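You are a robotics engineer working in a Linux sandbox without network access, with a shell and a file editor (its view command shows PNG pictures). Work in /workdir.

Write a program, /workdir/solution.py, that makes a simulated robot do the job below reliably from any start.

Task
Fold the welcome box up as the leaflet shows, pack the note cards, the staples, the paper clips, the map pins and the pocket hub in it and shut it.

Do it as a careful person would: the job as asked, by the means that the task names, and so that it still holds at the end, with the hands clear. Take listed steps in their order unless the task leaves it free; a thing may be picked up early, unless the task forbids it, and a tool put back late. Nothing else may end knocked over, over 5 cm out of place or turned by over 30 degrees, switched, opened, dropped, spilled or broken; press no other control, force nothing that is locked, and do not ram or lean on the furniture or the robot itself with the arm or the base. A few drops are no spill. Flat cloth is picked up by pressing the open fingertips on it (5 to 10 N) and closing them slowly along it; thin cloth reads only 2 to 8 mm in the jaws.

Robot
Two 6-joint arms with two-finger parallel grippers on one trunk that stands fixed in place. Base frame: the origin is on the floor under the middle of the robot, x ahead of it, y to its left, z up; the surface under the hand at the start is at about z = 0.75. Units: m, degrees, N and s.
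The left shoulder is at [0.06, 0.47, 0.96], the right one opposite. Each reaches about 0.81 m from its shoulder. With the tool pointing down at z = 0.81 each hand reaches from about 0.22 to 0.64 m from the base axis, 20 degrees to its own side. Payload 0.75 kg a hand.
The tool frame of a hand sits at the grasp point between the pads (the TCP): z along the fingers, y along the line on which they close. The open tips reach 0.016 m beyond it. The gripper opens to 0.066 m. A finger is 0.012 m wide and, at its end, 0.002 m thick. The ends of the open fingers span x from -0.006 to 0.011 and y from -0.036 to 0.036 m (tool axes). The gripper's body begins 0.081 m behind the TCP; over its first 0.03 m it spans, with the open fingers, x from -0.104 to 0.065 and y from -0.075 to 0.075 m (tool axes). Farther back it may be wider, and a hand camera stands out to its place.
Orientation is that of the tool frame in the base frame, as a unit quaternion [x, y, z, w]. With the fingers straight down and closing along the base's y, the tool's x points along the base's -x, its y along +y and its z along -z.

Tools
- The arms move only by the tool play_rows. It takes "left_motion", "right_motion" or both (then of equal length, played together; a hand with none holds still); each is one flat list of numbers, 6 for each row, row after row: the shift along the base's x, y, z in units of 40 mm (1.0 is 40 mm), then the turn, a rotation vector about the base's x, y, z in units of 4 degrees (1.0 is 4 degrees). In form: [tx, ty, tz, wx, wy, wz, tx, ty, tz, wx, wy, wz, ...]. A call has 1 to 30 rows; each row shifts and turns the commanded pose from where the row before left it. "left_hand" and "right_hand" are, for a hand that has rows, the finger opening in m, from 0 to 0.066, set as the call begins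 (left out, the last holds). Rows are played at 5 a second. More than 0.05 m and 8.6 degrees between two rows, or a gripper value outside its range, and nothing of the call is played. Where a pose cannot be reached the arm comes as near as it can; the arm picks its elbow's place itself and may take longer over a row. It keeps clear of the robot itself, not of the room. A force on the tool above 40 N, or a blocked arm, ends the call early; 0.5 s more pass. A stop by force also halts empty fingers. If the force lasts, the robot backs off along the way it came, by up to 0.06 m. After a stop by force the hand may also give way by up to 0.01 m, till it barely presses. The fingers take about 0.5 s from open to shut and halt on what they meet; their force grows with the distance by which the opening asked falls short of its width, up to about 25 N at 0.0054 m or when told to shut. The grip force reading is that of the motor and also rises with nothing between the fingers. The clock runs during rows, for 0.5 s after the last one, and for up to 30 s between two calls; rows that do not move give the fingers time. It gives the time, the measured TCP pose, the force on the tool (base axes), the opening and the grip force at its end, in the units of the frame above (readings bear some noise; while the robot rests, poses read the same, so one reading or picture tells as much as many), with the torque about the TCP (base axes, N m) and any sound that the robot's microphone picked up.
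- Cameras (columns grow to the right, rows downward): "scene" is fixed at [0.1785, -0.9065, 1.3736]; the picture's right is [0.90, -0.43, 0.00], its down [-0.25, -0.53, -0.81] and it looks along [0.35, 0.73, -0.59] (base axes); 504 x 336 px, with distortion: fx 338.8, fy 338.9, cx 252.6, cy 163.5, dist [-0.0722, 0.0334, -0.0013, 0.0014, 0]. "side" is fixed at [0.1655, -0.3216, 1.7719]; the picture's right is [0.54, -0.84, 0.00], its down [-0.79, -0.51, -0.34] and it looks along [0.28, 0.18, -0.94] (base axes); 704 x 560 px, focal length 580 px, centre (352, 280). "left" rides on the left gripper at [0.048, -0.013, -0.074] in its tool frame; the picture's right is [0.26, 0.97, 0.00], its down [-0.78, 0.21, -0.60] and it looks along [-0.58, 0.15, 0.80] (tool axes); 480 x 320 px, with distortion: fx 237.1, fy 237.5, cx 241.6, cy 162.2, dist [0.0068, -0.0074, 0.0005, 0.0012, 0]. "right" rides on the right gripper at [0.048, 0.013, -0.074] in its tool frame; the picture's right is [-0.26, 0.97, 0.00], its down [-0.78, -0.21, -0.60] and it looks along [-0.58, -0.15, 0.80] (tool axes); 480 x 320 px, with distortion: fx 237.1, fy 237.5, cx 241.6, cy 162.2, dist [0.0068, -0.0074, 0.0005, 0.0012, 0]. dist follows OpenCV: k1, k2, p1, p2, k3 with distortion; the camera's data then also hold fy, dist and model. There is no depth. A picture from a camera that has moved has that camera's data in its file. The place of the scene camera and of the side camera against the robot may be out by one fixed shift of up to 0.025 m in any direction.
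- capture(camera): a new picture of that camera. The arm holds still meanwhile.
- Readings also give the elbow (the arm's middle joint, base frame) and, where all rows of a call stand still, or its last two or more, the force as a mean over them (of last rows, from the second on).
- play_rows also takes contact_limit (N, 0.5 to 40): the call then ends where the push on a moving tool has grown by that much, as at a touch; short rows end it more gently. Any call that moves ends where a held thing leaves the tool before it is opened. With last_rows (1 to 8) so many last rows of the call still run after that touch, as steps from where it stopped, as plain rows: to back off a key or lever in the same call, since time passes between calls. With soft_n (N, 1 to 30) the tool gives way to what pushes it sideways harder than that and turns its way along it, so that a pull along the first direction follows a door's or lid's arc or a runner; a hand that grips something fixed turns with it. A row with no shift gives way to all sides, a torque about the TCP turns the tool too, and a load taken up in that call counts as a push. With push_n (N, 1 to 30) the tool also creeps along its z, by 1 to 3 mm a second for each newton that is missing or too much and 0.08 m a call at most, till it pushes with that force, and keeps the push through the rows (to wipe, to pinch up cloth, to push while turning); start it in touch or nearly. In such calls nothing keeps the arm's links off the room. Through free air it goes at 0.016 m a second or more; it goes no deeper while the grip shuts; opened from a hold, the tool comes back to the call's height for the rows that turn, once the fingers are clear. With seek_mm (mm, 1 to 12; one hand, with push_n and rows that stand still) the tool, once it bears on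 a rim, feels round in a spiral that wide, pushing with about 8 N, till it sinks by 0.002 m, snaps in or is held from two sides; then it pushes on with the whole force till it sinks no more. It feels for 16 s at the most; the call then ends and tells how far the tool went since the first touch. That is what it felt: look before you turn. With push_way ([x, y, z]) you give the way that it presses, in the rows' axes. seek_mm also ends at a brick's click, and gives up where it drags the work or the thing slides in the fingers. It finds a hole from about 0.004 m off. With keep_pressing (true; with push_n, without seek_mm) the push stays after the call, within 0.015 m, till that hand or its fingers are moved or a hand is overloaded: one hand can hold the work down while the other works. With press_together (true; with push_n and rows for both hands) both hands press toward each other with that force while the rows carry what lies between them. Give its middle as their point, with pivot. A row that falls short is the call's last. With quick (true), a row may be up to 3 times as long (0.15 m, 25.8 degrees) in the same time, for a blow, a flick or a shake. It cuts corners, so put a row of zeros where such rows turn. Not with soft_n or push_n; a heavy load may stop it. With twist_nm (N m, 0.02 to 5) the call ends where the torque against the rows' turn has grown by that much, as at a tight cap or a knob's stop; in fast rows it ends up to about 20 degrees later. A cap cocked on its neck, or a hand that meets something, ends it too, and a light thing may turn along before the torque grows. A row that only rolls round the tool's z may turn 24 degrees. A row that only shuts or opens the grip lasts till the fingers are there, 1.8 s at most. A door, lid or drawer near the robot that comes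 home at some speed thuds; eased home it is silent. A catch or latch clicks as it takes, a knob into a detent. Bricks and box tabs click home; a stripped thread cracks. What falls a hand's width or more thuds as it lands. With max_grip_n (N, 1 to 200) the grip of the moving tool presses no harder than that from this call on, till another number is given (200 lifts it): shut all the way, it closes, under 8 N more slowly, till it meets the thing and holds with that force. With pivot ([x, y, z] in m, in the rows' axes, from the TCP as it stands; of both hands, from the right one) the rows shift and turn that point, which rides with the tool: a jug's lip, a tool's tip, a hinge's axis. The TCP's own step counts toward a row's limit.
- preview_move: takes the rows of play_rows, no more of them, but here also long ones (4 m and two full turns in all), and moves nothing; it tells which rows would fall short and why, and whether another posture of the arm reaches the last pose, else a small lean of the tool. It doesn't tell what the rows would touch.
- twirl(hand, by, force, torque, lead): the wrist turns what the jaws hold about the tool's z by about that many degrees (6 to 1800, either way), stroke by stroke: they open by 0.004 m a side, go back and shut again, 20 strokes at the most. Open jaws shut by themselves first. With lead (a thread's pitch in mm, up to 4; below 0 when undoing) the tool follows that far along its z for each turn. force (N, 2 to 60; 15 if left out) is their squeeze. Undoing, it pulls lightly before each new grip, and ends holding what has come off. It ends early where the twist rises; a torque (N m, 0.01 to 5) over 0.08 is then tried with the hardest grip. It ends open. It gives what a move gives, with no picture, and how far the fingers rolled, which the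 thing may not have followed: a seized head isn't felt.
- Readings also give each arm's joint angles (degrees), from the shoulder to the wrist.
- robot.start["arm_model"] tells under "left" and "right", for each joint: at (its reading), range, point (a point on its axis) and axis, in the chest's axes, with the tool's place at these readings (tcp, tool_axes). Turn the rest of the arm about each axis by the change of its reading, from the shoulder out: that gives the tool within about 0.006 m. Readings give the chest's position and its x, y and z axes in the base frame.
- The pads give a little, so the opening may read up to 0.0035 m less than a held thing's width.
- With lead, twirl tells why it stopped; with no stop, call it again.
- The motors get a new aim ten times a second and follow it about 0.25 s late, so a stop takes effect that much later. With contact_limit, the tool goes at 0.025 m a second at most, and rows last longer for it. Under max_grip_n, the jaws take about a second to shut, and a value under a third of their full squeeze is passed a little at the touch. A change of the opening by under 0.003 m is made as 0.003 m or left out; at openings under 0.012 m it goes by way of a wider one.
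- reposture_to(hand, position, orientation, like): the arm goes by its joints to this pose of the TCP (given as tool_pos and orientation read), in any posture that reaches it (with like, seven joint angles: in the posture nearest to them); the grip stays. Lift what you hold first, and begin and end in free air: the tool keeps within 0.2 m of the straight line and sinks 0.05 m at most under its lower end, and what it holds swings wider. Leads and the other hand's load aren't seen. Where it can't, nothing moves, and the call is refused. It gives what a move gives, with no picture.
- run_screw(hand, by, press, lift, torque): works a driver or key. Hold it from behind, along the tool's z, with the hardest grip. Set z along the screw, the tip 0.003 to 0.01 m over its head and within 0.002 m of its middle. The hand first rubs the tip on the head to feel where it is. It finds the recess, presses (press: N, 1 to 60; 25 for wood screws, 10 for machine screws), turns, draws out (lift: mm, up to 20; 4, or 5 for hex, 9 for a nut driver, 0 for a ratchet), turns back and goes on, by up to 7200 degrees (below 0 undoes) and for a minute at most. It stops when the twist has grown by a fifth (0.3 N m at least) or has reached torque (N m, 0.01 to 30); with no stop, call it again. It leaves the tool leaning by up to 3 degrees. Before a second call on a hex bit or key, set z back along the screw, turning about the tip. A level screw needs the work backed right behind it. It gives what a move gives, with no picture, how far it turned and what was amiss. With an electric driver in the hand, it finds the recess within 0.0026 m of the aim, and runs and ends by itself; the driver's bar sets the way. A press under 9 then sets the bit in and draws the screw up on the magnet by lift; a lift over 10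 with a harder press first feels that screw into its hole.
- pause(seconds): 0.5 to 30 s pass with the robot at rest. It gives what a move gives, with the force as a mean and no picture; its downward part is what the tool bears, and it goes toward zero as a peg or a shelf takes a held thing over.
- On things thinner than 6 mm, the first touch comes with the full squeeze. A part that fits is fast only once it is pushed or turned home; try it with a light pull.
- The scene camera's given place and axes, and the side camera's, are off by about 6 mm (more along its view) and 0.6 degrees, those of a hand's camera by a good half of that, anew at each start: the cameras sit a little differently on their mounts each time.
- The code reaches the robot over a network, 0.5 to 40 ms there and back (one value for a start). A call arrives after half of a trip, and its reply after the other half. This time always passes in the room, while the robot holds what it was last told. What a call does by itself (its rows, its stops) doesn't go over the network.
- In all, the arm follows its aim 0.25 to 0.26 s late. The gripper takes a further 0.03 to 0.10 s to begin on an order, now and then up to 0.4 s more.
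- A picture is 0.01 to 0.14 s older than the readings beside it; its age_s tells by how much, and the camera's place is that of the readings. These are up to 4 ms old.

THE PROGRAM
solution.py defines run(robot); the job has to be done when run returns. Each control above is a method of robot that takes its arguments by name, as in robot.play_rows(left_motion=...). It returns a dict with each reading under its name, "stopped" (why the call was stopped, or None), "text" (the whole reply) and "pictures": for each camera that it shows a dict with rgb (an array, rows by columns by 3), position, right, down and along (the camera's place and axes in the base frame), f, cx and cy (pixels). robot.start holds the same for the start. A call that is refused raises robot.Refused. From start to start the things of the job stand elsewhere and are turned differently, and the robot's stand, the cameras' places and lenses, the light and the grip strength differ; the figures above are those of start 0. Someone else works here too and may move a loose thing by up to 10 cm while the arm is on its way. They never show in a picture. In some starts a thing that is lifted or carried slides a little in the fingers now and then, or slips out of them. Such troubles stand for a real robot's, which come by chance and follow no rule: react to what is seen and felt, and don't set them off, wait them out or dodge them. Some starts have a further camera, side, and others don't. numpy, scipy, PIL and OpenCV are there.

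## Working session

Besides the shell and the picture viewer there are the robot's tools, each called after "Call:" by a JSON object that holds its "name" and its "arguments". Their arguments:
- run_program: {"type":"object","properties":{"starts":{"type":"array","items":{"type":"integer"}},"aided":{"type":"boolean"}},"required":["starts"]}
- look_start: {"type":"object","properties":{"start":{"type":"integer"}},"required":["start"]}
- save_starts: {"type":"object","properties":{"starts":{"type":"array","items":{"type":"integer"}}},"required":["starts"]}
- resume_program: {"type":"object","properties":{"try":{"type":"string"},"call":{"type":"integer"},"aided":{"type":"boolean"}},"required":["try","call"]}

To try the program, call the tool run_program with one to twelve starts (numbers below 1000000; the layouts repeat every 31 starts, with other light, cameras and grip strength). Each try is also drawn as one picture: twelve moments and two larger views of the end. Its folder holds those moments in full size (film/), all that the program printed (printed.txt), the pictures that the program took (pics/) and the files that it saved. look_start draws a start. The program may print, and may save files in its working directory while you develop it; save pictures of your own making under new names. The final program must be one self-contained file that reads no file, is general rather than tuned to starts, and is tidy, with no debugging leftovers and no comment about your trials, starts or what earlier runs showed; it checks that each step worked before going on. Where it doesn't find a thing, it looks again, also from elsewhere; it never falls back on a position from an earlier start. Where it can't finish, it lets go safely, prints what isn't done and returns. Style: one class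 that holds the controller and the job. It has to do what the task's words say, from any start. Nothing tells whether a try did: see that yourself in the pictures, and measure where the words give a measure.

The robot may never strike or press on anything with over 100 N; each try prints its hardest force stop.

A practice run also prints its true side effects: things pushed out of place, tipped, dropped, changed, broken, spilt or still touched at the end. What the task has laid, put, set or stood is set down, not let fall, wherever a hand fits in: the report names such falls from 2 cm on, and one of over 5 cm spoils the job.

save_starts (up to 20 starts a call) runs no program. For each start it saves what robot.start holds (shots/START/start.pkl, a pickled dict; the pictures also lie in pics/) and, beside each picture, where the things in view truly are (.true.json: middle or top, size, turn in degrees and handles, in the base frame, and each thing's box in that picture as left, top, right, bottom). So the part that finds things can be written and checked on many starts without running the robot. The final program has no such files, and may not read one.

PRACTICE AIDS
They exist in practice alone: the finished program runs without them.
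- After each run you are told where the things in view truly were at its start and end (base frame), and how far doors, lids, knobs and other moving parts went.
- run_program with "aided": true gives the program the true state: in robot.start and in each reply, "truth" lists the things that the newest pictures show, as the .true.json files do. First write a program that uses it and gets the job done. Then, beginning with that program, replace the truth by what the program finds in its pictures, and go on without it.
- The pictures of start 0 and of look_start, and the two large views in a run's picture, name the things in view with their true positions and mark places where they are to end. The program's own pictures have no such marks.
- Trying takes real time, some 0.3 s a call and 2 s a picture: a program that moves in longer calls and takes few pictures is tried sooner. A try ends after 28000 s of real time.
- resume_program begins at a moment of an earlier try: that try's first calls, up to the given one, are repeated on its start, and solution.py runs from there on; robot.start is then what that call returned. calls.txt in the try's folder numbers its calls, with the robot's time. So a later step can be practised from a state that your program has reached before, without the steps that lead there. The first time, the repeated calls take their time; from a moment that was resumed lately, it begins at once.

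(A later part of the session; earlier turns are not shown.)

```bash
cd /workdir && ls && wc -l p/*.py
```

```text
__pycache__
ed.py
lib.py
m1.py
m2.py
m3.py
m4.py
mk
mm
mock.py
o
oo
p
pics
runs
shots
show.py
solution.py
src
start0
t1.py
t10.py
t11.py
t12.py
t13.py
t14.py
t15.py
t16.py
t17.py
t18.py
t19.py
t2.py
t20.py
t21.py
t22.py
t23.py
t24.py
t25.py
t26.py
t3.py
t4.py
t5.py
t6.py
t7.py
t8.py
t9.py
v
   315 p/1geom.py
   232 p/1see.py
   284 p/2arm.py
   179 p/3see.py
   237 p/4job.py
    95 p/5front.py
   157 p/6lid.py
   113 p/7pack.py
    56 p/8run.py
    97 p/dev.py
     2 p/x.py
  1767 total
```

```bash
cd /workdir && cat p/1geom.py p/1see.py p/2arm.py
```

```text
"""Folds a roll-end mailer box, packs five goods into it and shuts it."""
import re
from contextlib import suppress
from functools import lru_cache, partial
from itertools import product
from types import SimpleNamespace as Rec

import cv2
import numpy as np
from scipy.ndimage import gaussian_filter1d
from scipy.optimize import least_squares
from scipy.spatial import cKDTree
from scipy.spatial.transform import Rotation

rad, deg, norm = np.radians, np.degrees, np.linalg.norm
TABLE = 0.75
TRAY = np.array([0.085, 0.15, 0.008])                     # half width, half length, height
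OTHER = {"left": "right", "right": "left"}

# The arms: shoulders, joint signs, limits and axes, link masses (link, kg, centre).
SHOULDER = {"left": np.array([0.06, 0.47, 0.96]), "right": np.array([0.06, -0.47, 0.96])}
JOINT_SIGN = {"left": np.array([-1.0, 1, 1, -1, 1, -1]), "right": np.ones(6)}
JOINT_LOW = rad([-175, -104, 2, -175, -105, -175])
JOINT_HIGH = rad([175, 70, 178, 175, 126, 175])
JOINT_AXIS = (2, 1, 1, 2, 1, 2)
MASSES = ((1, 0.79, (0.02, 0, 0.22)), (2, 0.32, (0, 0, 0.105)), (3, 0.41, (0, 0, 0.05)),
          (4, 0.12, (0, 0, 0.047)), (5, 0.6, (-0.012, 0, -0.11)))
GIVE = np.array([1.0, 0.27, 0.27, 2.0, 1.1, 5])           # degrees per N m of a push
SAG = np.array([0, 0.17, 0.22, 1.0, 0.6, 5])              # degrees per N m of these masses
STICK = np.array([0.25, 0.1, 0.22, 0.1, 0.13, 0.25])      # degrees lost to friction
STICK_LOAD = np.array([0, 0.095, 0.07, 0, 0, 0])          # more of them per N m
TIP, WIDE = 0.016, 0.066                                  # fingertip beyond the TCP; full opening
GOOD, POOR = -6, -45                                      # scores of a way that needs no bettering, and of a useless one
SHIFT_COST = (40, 40, 6)                                  # off the score for sliding the box, per m and per radian

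# The blank, lying flat: origin under the middle of its floor, y toward the lid.
BOARD = 0.0028
FRONT = ("front wall", "wall top", "inner wall")
RAISED, SPRUNG, LOCKED, SEATED = (dict(zip(FRONT, angles)) for angles in ((45, 30, 3), (52, 47, 60), (90, 78, 101), (90, 90, 90)))
FLOOR_HOLDS = [(x, y, BOARD) for x, y in ((0, 0.02), (0, 0.05), (0.035, 0.012), (-0.035, 0.012), (0, 0.072), (0, 0.005))]

# The goods: length, width and height, colour, and their places on the box's floor.
GOODS = {"map pins": Rec(size=(0.048, 0.036, 0.02), colour=(0.4, 0.3, -0.8), berth=(0.054, 0.039)),
         "staples": Rec(size=(0.064, 0.036, 0.017), colour=(-0.7, 0, 0.7), berth=(0.054, -0.025)),
         "paper clips": Rec(size=(0.054, 0.038, 0.02), colour=(0.8, -0.4, -0.4), berth=(-0.055, -0.028)),
         "note cards": Rec(size=(0.088, 0.054, 0.018), colour=(-0.7, 0.7, 0), berth=(0, 0.008)),
         "pocket hub": Rec(size=(0.056, 0.034, 0.017), colour=None, berth=(-0.054, 0.035))}

# Rolling the front wall shut: the outer fingertip out from and above its crease, tilt, opening, push inward and down.
LOCKING = [(0.1, 0.025, 50, 0.042, 0, 0), (0.066, 0.025, 50, 0.042, 1, 0), (0.047, 0.029, 50, 0.05, 2, 0),
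           (0.02, 0.029, 50, 0.05, 5, 2), (0.01, 0.027, 50, 0.046, 6, 6), (0.004, 0.023, 50, 0.042, 4, 8),
           (0.003, 0.019, 45, 0.042, 3, 9), (0.003, 0.021, 32, 0.046, 7, 9), (0.003, 0.024, 17, 0.046, 6, 9),
           (0.003, 0.021, 10, 0.042, 2, 8), (0.003, 0.016, 3, 0.035, 2, 7), (0.002, 0.009, -4, 0.029, 2, 10),
           (0.002, 0.006, -7, 0.029, 1, 15), (0.002, 0.006, -7, 0.029, 1, 1), (0.002, 0.006, -7, 0.009, 0, 0)]
# Bringing the lid over: the angles of the back wall and the lid, the fingertips' way along the lid, the tool's tilt.
SWEEP = [(60, 4, 0.095, 65), (80, 6, 0.06, 60), (90, 10, 0.045, 55), (90, 25, 0.042, 54), (90, 40, 0.042, 53),
         (90, 50, 0.046, 52), (90, 58, 0.05, 52)]


def both_sides(half):
    return half + [(-x, y) for x, y in half[::-1]]


def blank_panels():
    """Each panel's parent, a point of its crease, its way out from there, and its outline."""
    panels = {
        "floor": (None, (0, 0), (1, 0), both_sides([(0.1015, -0.0816), (0.1015, 0.0816)])),
        "front wall": ("floor", (0, -0.0816), (0, -1), both_sides([(0.1023, -0.1295), (0.1023, -0.0816)])),
        "wall top": ("front wall", (0, -0.1295), (0, -1), both_sides([(0.099, -0.1364), (0.099, -0.1295)])),
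        "inner wall": ("wall top", (0, -0.1364), (0, -1), both_sides(
            [(0.039, -0.1835), (0.041, -0.1868), (0.072, -0.1868), (0.074, -0.1835), (0.0954, -0.1835), (0.099, -0.1364)])),
        "back wall": ("floor", (0, 0.0816), (0, 1), both_sides([(0.101, 0.0816), (0.101, 0.1291)])),
        "lid": ("back wall", (0, 0.1291), (0, 1), both_sides([(0.0968, 0.1291), (0.0968, 0.2823)])),
        "lid flap": ("lid", (0, 0.2823), (0, 1), both_sides([(0.0922, 0.2823), (0.08, 0.321)])),
    }
    paired = {
        "side": ("floor", (0.1015, 0), (1, 0),
                 [(0.1015, -0.0782), (0.149, -0.0782), (0.149, 0.0782), (0.1015, 0.0782)]),
        "front ear": ("side", (0.126, -0.0782), (0, -1),
                      [(0.1045, -0.1395), (0.1374, -0.1395), (0.1475, -0.1187), (0.1475, -0.0782),
                       (0.1045, -0.0782)]),
        "back ear": ("side", (0.126, 0.0782), (0, 1),
                     [(0.1045, 0.0782), (0.1475, 0.0782), (0.1475, 0.113), (0.137, 0.132), (0.1045, 0.132)]),
        "lid wing": ("lid", (0.0968, 0.219), (1, 0),
                     [(0.0968, 0.135), (0.1087, 0.139), (0.121, 0.1494), (0.131, 0.1643), (0.137, 0.1785),
                      (0.137, 0.259), (0.0968, 0.2745)]),
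    }
    for side, s in (("right ", 1), ("left ", -1)):
        for name, (parent, at, out, outline) in paired.items():
            panels[side + name] = (side + parent if parent == "side" else parent, (s * at[0], at[1]),
                                   (s * out[0], out[1]), [(s * x, y) for x, y in outline[::s]])
    return {name: Rec(parent=parent, outline=np.array(outline),
                      extent=((*np.min(outline, 0), 0), (*np.max(outline, 0), BOARD)),
                      crease=pose([*at, BOARD / 2], rot_z(np.arctan2(out[1], out[0]))))
            for name, (parent, at, out, outline) in panels.items()}


def rot_x(a):
    c, s = np.cos(a), np.sin(a)
    return np.array([[1, 0, 0], [0, c, -s], [0, s, c]])


def rot_y(a):
    c, s = np.cos(a), np.sin(a)
    return np.array([[c, 0, s], [0, 1, 0], [-s, 0, c]])


def rot_z(a):
    c, s = np.cos(a), np.sin(a)
    return np.array([[c, -s, 0], [s, c, 0], [0, 0, 1]])


def rot_vector(R):
    return cv2.Rodrigues(np.array(R, float))[0].ravel()


def rot_matrix(v):
    return cv2.Rodrigues(np.array(v, float))[0]


def pose(p=(0, 0, 0), R=np.eye(3)):
    T = np.eye(4)
    T[:3, :3], T[:3, 3] = R, p
    return T


def inverse(T):
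    return pose(-T[:3, :3].T @ T[:3, 3], T[:3, :3].T)


def apply(T, points):
    return np.asarray(points, float) @ T[:3, :3].T + T[:3, 3]


def unit(v):
    return np.asarray(v, float) / norm(v)


def wrap(a):
    return (a + np.pi) % (2 * np.pi) - np.pi


def heading(T):
    return np.arctan2(T[1, 0], T[0, 0])


def axes(z, y):
    """The orientation with this z axis and its y axis nearest to the given one."""
    z = unit(z)
    y = unit(np.asarray(y, float) - z * np.dot(y, z))
    return np.c_[np.cross(y, z), y, z]


def blend(A, B, s):
    turn = rot_matrix(rot_vector(B[:3, :3] @ A[:3, :3].T) * s)
    return pose(A[:3, 3] + (B[:3, 3] - A[:3, 3]) * s, turn @ A[:3, :3])


def in_rows(start, path, speed, spin):
    """The poses, five a second, that follow a path at these speeds (m/s, degrees/s)."""
    rows = []
    for goal in path:
        seconds = max(norm(goal[:3, 3] - start[:3, 3]) / speed,
                      deg(norm(rot_vector(goal[:3, :3] @ start[:3, :3].T))) / spin)
        n = max(1, int(np.ceil(5 * seconds)))
        rows += [blend(start, goal, (i + 1) / n) for i in range(n)]
        start = goal
    return rows


def as_rows(poses):
    return [float(v) for A, B in zip(poses, poses[1:])
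            for v in (*(B[:3, 3] - A[:3, 3]) / 0.04, *deg(rot_vector(B[:3, :3] @ A[:3, :3].T)) / 4)]


def tip_at(frame, point, R, tool_point=(0, 0, TIP)):
    """The tool pose that puts a point of the tool on a point of the frame, turned by R in that frame."""
    return frame @ pose(np.asarray(point, float) - R @ np.asarray(tool_point, float), R)


def leaning(hand, point, tilt, roll=0, swing=0):
    """The fingertips on a point, the tool tilted back toward its shoulder or, by swing, past it."""
    out = point - SHOULDER[hand]
    return tip_at(pose(), point, rot_z(np.arctan2(out[1], out[0]) + rad(swing)) @ rot_y(-rad(tilt)) @ DOWN @ rot_z(rad(roll)))


def nearer_hand(T):
    return "left" if T[1, 3] > 0 else "right"


def link_frames(hand, q):
    frames = [pose(SHOULDER[hand], rot_z(q[0]))]
    for p, R in (((0, 0, 0), rot_y(q[1])), ((0.05955, 0, 0.3), rot_y(q[2])), ((0, 0, 0.2), rot_z(q[3])),
                 ((0, 0, 0.1), rot_y(q[4])), ((0, 0, 0.1998), rot_z(q[5]))):
        frames.append(frames[-1] @ pose(p, R))
    return frames


def forward(hand, q):
    return link_frames(hand, q)[-1]


def joints_for(hand, T, near=None):
    """The joint angles of a tool pose, or None where it is too far."""
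    wrist = T[:3, 3] - 0.1998 * T[:3, 2] - SHOULDER[hand]
    upper, fore, crook = np.hypot(0.05955, 0.3), 0.3, np.arctan2(0.05955, 0.3)
    c = (wrist @ wrist - upper ** 2 - fore ** 2) / (2 * upper * fore)
    if abs(c) > 0.985:
        return None
    bend = np.arccos(c)
    q1 = np.arctan2(wrist[1], wrist[0])
    q2 = np.arctan2(norm(wrist[:2]), wrist[2]) - np.arctan2(fore * np.sin(bend), upper + fore * c) - crook
    M = (rot_z(q1) @ rot_y(q2 + bend + crook)).T @ T[:3, :3]
    q = np.array([q1, q2, bend + crook, np.arctan2(M[1, 2], M[0, 2]), np.arccos(np.clip(M[2, 2], -1, 1)),
                  np.arctan2(M[2, 1], -M[2, 0])])
    if near is None:
        return q
    both = (q, q + [0, 0, 0, np.pi, -2 * q[4], np.pi])
    return min((near + wrap(x - near) for x in both), key=lambda x: np.abs(x - near).sum())


def joint_room(q):
    return -99 if q is None else deg(min((q - JOINT_LOW).min(), (JOINT_HIGH - q).min()))


def ease(q):
    """Scores a posture: zero where it is well clear of the joints' limits, the straight wrist and the straight elbow."""
    if q is None:
        return -np.inf
    elbow, roll, wrist = deg(q[2:5])
    return (min(0, joint_room(q) - 15) + 0.3 * min(0, elbow - 55) + min(0, 95 - abs(roll))
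            + 0.5 * min(0, wrist - 20) + 3 * min(0, wrist - 13) - 0.5 * abs(q[5]))


def tightness(room):
    """Scores a clearance: zero where it is ample."""
    return 2000 * min(0, room - 0.005) if room > -0.004 else -np.inf


def joint_path(hand, poses, q=None):
    """Joint angles along poses, with more rows where the wrist swings; None where the arm can't follow."""
    path = []
    for T in poses:
        goals = [T]
        while goals:
            new = joints_for(hand, goals[-1], q)
            if joint_room(new) < 4 or new[4] < rad(7) or len(goals) > 4:
                return None
            if q is not None and np.abs(new - q).max() > rad(10):
                goals.append(blend(forward(hand, q), goals[-1], 0.5))
            else:
                q = new
                path.append(q)
                goals.pop()
    return path


def joint_torques(frames, link, point, force):
    """What a force at a point of a link asks of each joint."""
    return np.array([np.cross(point - T[:3, 3], force) @ T[:3, k] if j <= link else 0.0
                     for j, (T, k) in enumerate(zip(frames, JOINT_AXIS))])


def weight_torques(frames):
    return sum(joint_torques(frames, link, apply(frames[link], centre), (0, 0, -9.81 * mass))
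               for link, mass, centre in MASSES)


def panel_frames(place, angles):
    """For each panel, what takes its points from the flat blank to the room."""
    frames = {}
    for name, panel in PANELS.items():
        frames[name] = place if panel.parent is None else (
            frames[panel.parent] @ panel.crease @ pose(R=rot_y(-rad(angles[name]))) @ inverse(panel.crease))
    return frames


@lru_cache(None)
def hand_points(opening):
    """Points on the fingers, and points on the rest of the hand, in the tool frame."""
    fingers = [(0.0025 + sx * (0.0055 + 0.33 * min(d, 0.068)), sy * (opening / 2 + y), TIP - d)
               for d in (0, 0.012, 0.024, 0.036, 0.05, 0.07, 0.09) for sx in (-1, 0, 1) for sy in (-1, 1)
               for y in (0.1 * d, min(0.0017 + 0.45 * d, 0.017 + 0.14 * d))]
    body = [(x, y, z) for x in (-0.024, 0.028) for y in np.linspace(-0.072, 0.072, 7) for z in (-0.075, -0.11)]
    body += [(x, y, z) for y in (-0.025, 0.025) for x, z in (
        (0.065, -0.078), (0.06, -0.105), (-0.07, -0.1), (-0.095, -0.09), (-0.115, -0.085), (-0.125, -0.12),
        (-0.095, -0.15), (-0.06, -0.17), (0.035, -0.14), (0.035, -0.17), (0.03, -0.21), (-0.03, -0.21))]
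    return np.array(fingers), np.array(body)


def arm_points(hand, q, opening):
    """Points on the fingers, and points on the rest of the hand and the forearm, in the room."""
    frames = link_frames(hand, q)
    fingers, body = (apply(frames[5], points) for points in hand_points(round(opening, 3)))
    forearm = [(x, y, z) for z in (0, 0.06, 0.12, 0.18, 0.24, 0.29) for x, y in ((0.03, 0), (-0.02, 0.04), (-0.02, -0.04))]
    return fingers, np.vstack([body, apply(frames[2], forearm)])


def outside(points, low, high):
    """How far points lie outside a box with these corners; below zero inside it."""
    over = np.maximum(np.asarray(low) - points, points - np.asarray(high))
    return norm(np.maximum(over, 0), axis=-1) + np.minimum(over.max(-1), 0)


def jaw_gap(length, pin, angle, tilt):
    """The opening that holds a panel at an angle, one fingertip resting this far inside its crease."""
    a, t = rad(angle), rad(tilt)
    if angle - tilt > 84:                                 # the other one's tip is on the panel's face
        return (BOARD / 2 * (1 + np.cos(a)) + pin * np.sin(a)) / np.sin(a - t)
    return (pin * np.cos(t) + length * np.cos(a - t) + BOARD / 2 * (np.sin(a - t) - np.sin(t))
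            - 0.1 * (length * np.sin(a - t) - pin * np.sin(t)))


class Trouble(Exception):
    """A step can't be done or didn't work."""


def blank_edges():
    """Short pieces of the blank's outline, creases and slots; fold names the panel that a crease turns."""
    pieces, names = [], list(PANELS)
    lines = [("floor", (x, -0.0765), (x + 0.034, -0.0765), True) for x in (-0.073, 0.039)]
    lines += [(name, a, b, False) for name, panel in PANELS.items() for a, b in zip(panel.outline, np.roll(panel.outline, -1, 0))]
    for name, a, b, slot in lines:
        run = np.subtract(b, a)
        n, out = round(norm(run) / 0.014), unit((run[1], -run[0]))
        for middle in (a + run * (i + 0.5) / n for i in range(n)):
            beside = [other for other, panel in PANELS.items() if name in (panel.parent, other) or other == PANELS[name].parent
                      if cv2.pointPolygonTest(np.float32(panel.outline), tuple(middle + 0.001 * out), False) > 0]
< truncated lines 329-545 >
...))
SIGHT = pose((0.048, 0, -0.074), rot_y(rad(-18)))         # the middle of what a hand's camera sees past the fingers
CORNERS = np.array([(0.0078, y, TIP) for y in (-0.0333, 0.0333)])


class BoxPacker:
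    """Drives both arms, keeps a model of the box and the goods up to date, and does the job."""

    def __init__(self, robot):
        self.robot = robot
        self.reading = robot.start
        self.arm = {hand: Rec(mount=np.eye(4), offset=np.zeros(6), eye=np.eye(4), slack=np.zeros(6), lag=np.zeros(6),
                              force=np.zeros(3), opening=WIDE, busy=False, command=None, q=self.read_joints(hand))
                    for hand in SHOULDER}
        self.place = None
        self.angle = {name: 0.0 for name in PANELS}
        self.keep = 0.59
        self.bar = POOR
        self.clicks = 0
        self.tray = None
        self.goods = {}
        self.set_down = set()
        self.near_limit = ([0], [0.2])
        self.far_limit = ([0], [0.55])

    # ------------------------------------------------------------------ the arms

    def call(self, control, **arguments):
        try:
            reply = getattr(self.robot, control)(**arguments)
        except self.robot.Refused as refusal:
            raise Trouble(f"{control} was refused: {refusal}") from refusal
        if "left_tool_pos" in reply:
            self.reading = reply
        self.clicks += str(reply.get("heard")).count("click")
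        return reply

    def read_pose(self, hand):
        return pose(self.reading[hand + "_tool_pos"],
                    Rotation.from_quat(self.reading[hand + "_orientation"]).as_matrix())

    def read_joints(self, hand):
        return rad(np.array(self.reading[hand + "_joint angles"])[[0, 1, 3, 4, 5, 6]]) * JOINT_SIGN[hand]

    def joints(self, hand):
        """The joint angles at which a faultless arm would have its tool where this one's is."""
        arm, read = self.arm[hand], self.read_joints(hand)
        q = joints_for(hand, arm.mount @ self.read_pose(hand), read)
        return (read if q is None else q) + arm.offset

    def command_for(self, hand, q):
        return inverse(self.arm[hand].mount) @ forward(hand, q - self.arm[hand].offset)

    def tool(self, hand):
        return forward(hand, self.joints(hand))

    def aim(self, hand):
        return forward(hand, self.arm[hand].q)

    def opening(self, hand):
        return self.reading[hand + "_opening"]

    def reposture(self, hand, q):
        """Goes by the joints; this also makes the commanded pose known, from which rows count."""
        arm = self.arm[hand]
        T = self.command_for(hand, q)
        reply = self.call("reposture_to", hand=hand, position=T[:3, 3].tolist(),
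                          orientation=Rotation.from_matrix(T[:3, :3]).as_quat().tolist(),
                          like=np.insert(deg((q - arm.offset) * JOINT_SIGN[hand]), 2, 0).tolist())
        if reply["stopped"]:
            self.settle()
            raise Trouble(f"the {hand} arm stopped: {reply['stopped']}")
        arm.command, arm.q, arm.force = T, q, np.zeros(3)

    def settle(self):
        """After a stop the commands are where the arms have got to."""
        for hand, arm in self.arm.items():
            arm.command, arm.q, arm.force = self.holding(hand), self.joints(hand), np.zeros(3)

    def holding(self, hand):
        """The command that keeps an arm where it is against its own weight."""
        q = self.read_joints(hand)
        sag = rad(SAG * weight_torques(link_frames(hand, q)))
        return forward(hand, q - sag) @ inverse(forward(hand, q)) @ self.read_pose(hand)

    def true_up(self, hand):
        """In free air, what the tool is off its aim tells how far the command is from what it was taken to be."""
        arm, tool, aim = self.arm[hand], self.tool(hand), self.aim(hand)
        if norm(self.reading[hand + "_ft_force"]) < 15:
            arm.command = pose(arm.command[:3, 3] + tool[:3, 3] - aim[:3, 3], tool[:3, :3] @ aim[:3, :3].T @ arm.command[:3, :3])

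    def sync(self, hand):
        self.reposture(hand, self.joints(hand) - rad([0, 1.5, 0, 0, 0, 0]))

    def play(self, hand, path, opening=None, force=None, **options):
        """Plays joint angles as rows, allowing for sag and friction; force is what the fingertips are to exert."""
        arm = self.arm[hand]
        before = arm.force
        if force is not None:
            arm.force = np.array(force, float)
        if not before.any():
            arm.lag = np.zeros(6)
        if opening is not None:
            options[hand + "_hand"] = arm.opening = float(np.clip(opening, 0, WIDE))
        commands = [arm.command]
        for i, q in enumerate(path):
            frames = link_frames(hand, q)
            weight = weight_torques(frames)
            force = before + (arm.force - before) * min(1, (i + 1) / min(3, len(path)))
            push = joint_torques(frames, 5, apply(frames[5], (0, 0, TIP)), force)
            step = (q - arm.q) / rad(0.15)
            arm.slack = np.clip(step, -0.5, 0.5) if arm.force[2] < -4 else np.clip(arm.slack + step, -1, 1)
            lead = (STICK + STICK_LOAD * abs(weight - 1.4 * push)) * arm.slack + GIVE * push - SAG * weight
            for goal in in_rows(arm.command, [self.command_for(hand, q + arm.lag + rad(lead))], 0.24, 42):
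                commands.append(goal)
                arm.q, arm.command = q, goal
        while len(commands) > 1:
            reply = self.call("play_rows", **{hand + "_motion": as_rows(commands[:31])}, **options)
            options.pop(hand + "_hand", None)
            done = 30
            if "left the tool" in str(reply["stopped"]):  # a panel gave way: both arms take up their loads again
                done = int(re.search(r"row (\d+)", reply["stopped"])[1])
                back = {hand: commands[done], OTHER[hand]: self.arm[OTHER[hand]].command}
                reply = self.call("play_rows", **{h + "_motion": as_rows([blend(self.holding(h), T, s / 3) for s in range(4)])
                                                  for h, T in back.items()})
            if reply["stopped"] or any("out of reach" in key for key in reply):
                self.settle()
                raise Trouble(f"the {hand} arm stopped: {reply['stopped'] or 'a row fell short'}")
            commands = commands[done:]

    def move(self, hand, *poses, speed=0.1, spin=30, **options):
        """Goes straight through the poses."""
        path = joint_path(hand, in_rows(self.aim(hand), poses, speed, spin), self.arm[hand].q)
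        if path is None:
            raise Trouble(f"the {hand} arm can't follow its path")
        self.play(hand, path, **options)

    def stay(self, hand, rows=1, **options):
        self.play(hand, [self.arm[hand].q] * rows, **options)

    def await_jaws(self, hand):
        for _ in range(8):
            before = self.opening(hand)
            self.stay(hand)
            if abs(self.opening(hand) - before) < 0.0008:
                break

    def wait(self, seconds):
        self.call("pause", seconds=seconds)

    def room(self, hand, path, opening, others=None, touch=0, angles=()):
        """The least clearance along a path; below the height of touch the fingers may meet the box and the table."""
        parts = [arm_points(hand, q, opening) for q in path[::max(1, len(path) // 10)] + path[-1:]]
        fingers, body = (np.vstack(part) for part in zip(*parts))
        whole = np.vstack([fingers, body])
        loose = np.vstack([fingers[fingers[:, 2] > touch], body])
        gaps = [self.furniture_room(whole), loose[:, 2].min() - TABLE - 0.002,
                np.maximum(self.table_room(fingers) - 0.005, 3 * (fingers[:, 2] - TABLE - 0.006)).min()]
        if self.place is not None:
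            for name, frame in panel_frames(self.place, self.angle | dict(angles)).items():
                gaps.append(outside(apply(inverse(frame), loose), *PANELS[name].extent).min() - 0.005)
        if others is None:
            others = self.cloud(OTHER[hand], [self.arm[OTHER[hand]].q], self.arm[OTHER[hand]].opening)
        if len(others):
            gaps.append(cKDTree(others).query(whole, distance_upper_bound=0.1)[0].min() - 0.04)
        return np.nanmin(gaps)

    @staticmethod
    def cloud(hand, path, opening):
        return np.vstack([np.vstack(arm_points(hand, q, opening)) for q in path[::max(1, len(path) // 6)] + path[-1:]])

    def furniture_room(self, points, under=0):
        """How far points stay from the robot's stand (above this height), the tray, and the back of the table."""
        x, y, z = points.T
        gaps = [np.maximum(x - np.where(z < under, 0.08, 0.193), z - 0.86), np.interp(y, *self.far_limit) - x + 0.7 * (z - TABLE)]
        if self.tray is not None:
            gaps += [outside(apply(inverse(self.tray), points), -size - (0, 0, 1), size) for size in (TRAY + (0.004, 0.004, 0), TRAY + (-0.015, -0.015, 0.017))]
        return np.min(gaps)

    def table_room(self, points):
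        return points[:, 0] - np.interp(points[:, 1], *self.near_limit)

    def route(self, hand, goal, height, opening):
        """Joint angles up to a height, over, and down to the goal; None where something is in the way."""
        def raised(T):
            return pose((0, 0, max(0, height - T[2, 3]))) @ T

        start = self.aim(hand)
        up = joint_path(hand, in_rows(start, [raised(start)], 0.15, 30), self.arm[hand].q) or [self.arm[hand].q]
        approaches = (joint_path(hand, in_rows(goal, [goal, T], 0.12, 30)) for T in (raised(goal), goal @ pose((0, 0, -0.06)), goal))
        down = next(filter(None, approaches), None)
        if down is None:
            return None
        change = down[-1] - up[-1]
        n = 1 + int(max(deg(np.abs(change[[0, 3, 4, 5]]).sum() + abs(change[1] + change[2])) / 7.5,
                        deg(np.abs(change[:3]).max()) / 3.5))
        over = [up[-1] + change * i / n for i in range(n + 1)]
        lifted = [joints_for(hand, raised(forward(hand, q)), q) for q in over]
        if all(joint_room(q) > 2 and q[4] > rad(7) for q in lifted):
            over = lifted
        least = min(0, self.room(hand, up[-1:], opening), self.room(hand, down[-1:], opening))
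        return (up, over, down[::-1]) if self.room(hand, over, opening) >= least - 1e-4 else None

    def travel(self, hand, goal, height=0.84, detour=True, **options):
        """Goes over everything to a pose; where there is no such way, by way of the resting place."""
        opening = options.get("opening", self.arm[hand].opening)
        if joints_for(hand, goal) is None:
            raise Trouble(f"the {hand} arm doesn't reach that far")
        self.make_room(hand, np.linspace(self.arm[hand].q, joints_for(hand, goal), 6).tolist())
        route = next(filter(None, (self.route(hand, goal, height + more, opening) for more in (0, 0.04, 0.08, 0.14, 0.2))), None)
        if not route and not detour:
            raise Trouble(f"the {hand} arm finds no way")
        if not route:
            self.park(hand)
            return self.travel(hand, goal, height, False, **options)
        up, over, down = route
        self.play(hand, up + over[1:-1] + down[:1], **options)
        self.true_up(hand)
        if np.abs(down[-1] - down[0]).max() > 1e-3:
            self.play(hand, down)
            self.true_up(hand)

    def park(self, hand):
        goal = leaning(hand, SHOULDER[hand] * (1, 0.9, 1) + (0.27, 0, 0), 10)
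        if norm(goal - self.aim(hand)) > 0.02:
            self.travel(hand, goal, 0.9, False)

    def make_room(self, hand, path):
        """Parks the other arm if it is idle and near this path."""
        other = self.arm[OTHER[hand]]
        gap = cKDTree(self.cloud(OTHER[hand], [other.q], WIDE)).query(self.cloud(hand, path[1:], WIDE))[0].min()
        if gap < 0.05 and not other.force.any() and not other.busy:
            self.arm[hand].busy = True
            try:
                self.park(OTHER[hand])
            finally:
                self.arm[hand].busy = False

    def rated(self, ways, pose_of, steps, opening, touch, angles, spread):
        """The ways that their arms follow with ease and room, best first, down to a spread of scores."""
        for way in ways:
            way.score = -way.cost
            for step in (steps[-1], steps[0], steps[len(steps) // 2]):
                if way.score > self.bar:
                    way.score = min(way.score, ease(joints_for(way.hand, pose_of(way, *step))) - way.cost)
        found, bar = [], self.bar
        for way in sorted(ways, key=lambda way: -way.score):
            if way.score <= bar:
                break
            way.poses = [pose_of(way, *step) for step in steps]
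            way.path = joint_path(way.hand, in_rows(way.poses[0], way.poses, 0.2, 40))
            if way.path:
                way.score = min(map(ease, way.path)) - way.cost - 0.5 * np.abs(np.diff(way.path, axis=0)).sum()
                way.score += tightness(self.room(way.hand, way.path, opening, (), touch, angles)) if way.score > bar else 0
                if way.score > bar:
                    way.cloud, bar = self.cloud(way.hand, way.path, opening), max(bar, way.score - spread)
                    found.append(way)
        return sorted(found, key=lambda way: -way.score)

    def best(self, ways, pose_of, steps, opening, holds=(), moves=(), touch=np.inf):
        """The best way or None; with holds, also the one for the other hand while panels move to these angles."""
        ways = self.rated(ways, pose_of, steps, opening, touch, dict.fromkeys(moves, np.nan), 8 if holds else 0)
        if not ways or not holds:
            return ways[0] if ways else None
        holds = self.rated([hold for hold in holds if any(way.hand != hold.hand for way in ways)], self.over,
                           [[0.006], [0]], 0.02, holds[0].down[2, 3] + 0.002, moves, 12)
        found, bar = None, self.bar
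        for way, hold in product(ways, holds):
            score = min(way.score, hold.score)
            if hold.hand != way.hand and score > bar:
                score += tightness(cKDTree(hold.cloud).query(way.cloud, distance_upper_bound=0.05)[0].min() - 0.04)
                if score > bar:
                    found, bar = Rec(**vars(way) | dict(hold=hold, score=score)), score
        return found

    def press(self, hand, newtons):
        """Bears down with the fingertips, which are in touch; the aim counts from where they really rest."""
        arm = self.arm[hand]
        self.stay(hand, 2, force=(0, 0, -0.5 * newtons))
        arm.lag = self.joints(hand) - arm.q
        self.stay(hand, 2, force=(0, 0, -newtons))

    def catch_up(self, hand):
        """Makes up for most of what a loaded arm trails its aim, unless it pushes hard already."""
        arm = self.arm[hand]
        if norm(self.reading[hand + "_ft_force"]) < 20:
            arm.lag = arm.lag + 0.6 * np.clip(arm.q - self.joints(hand), -rad(2), rad(2))
```

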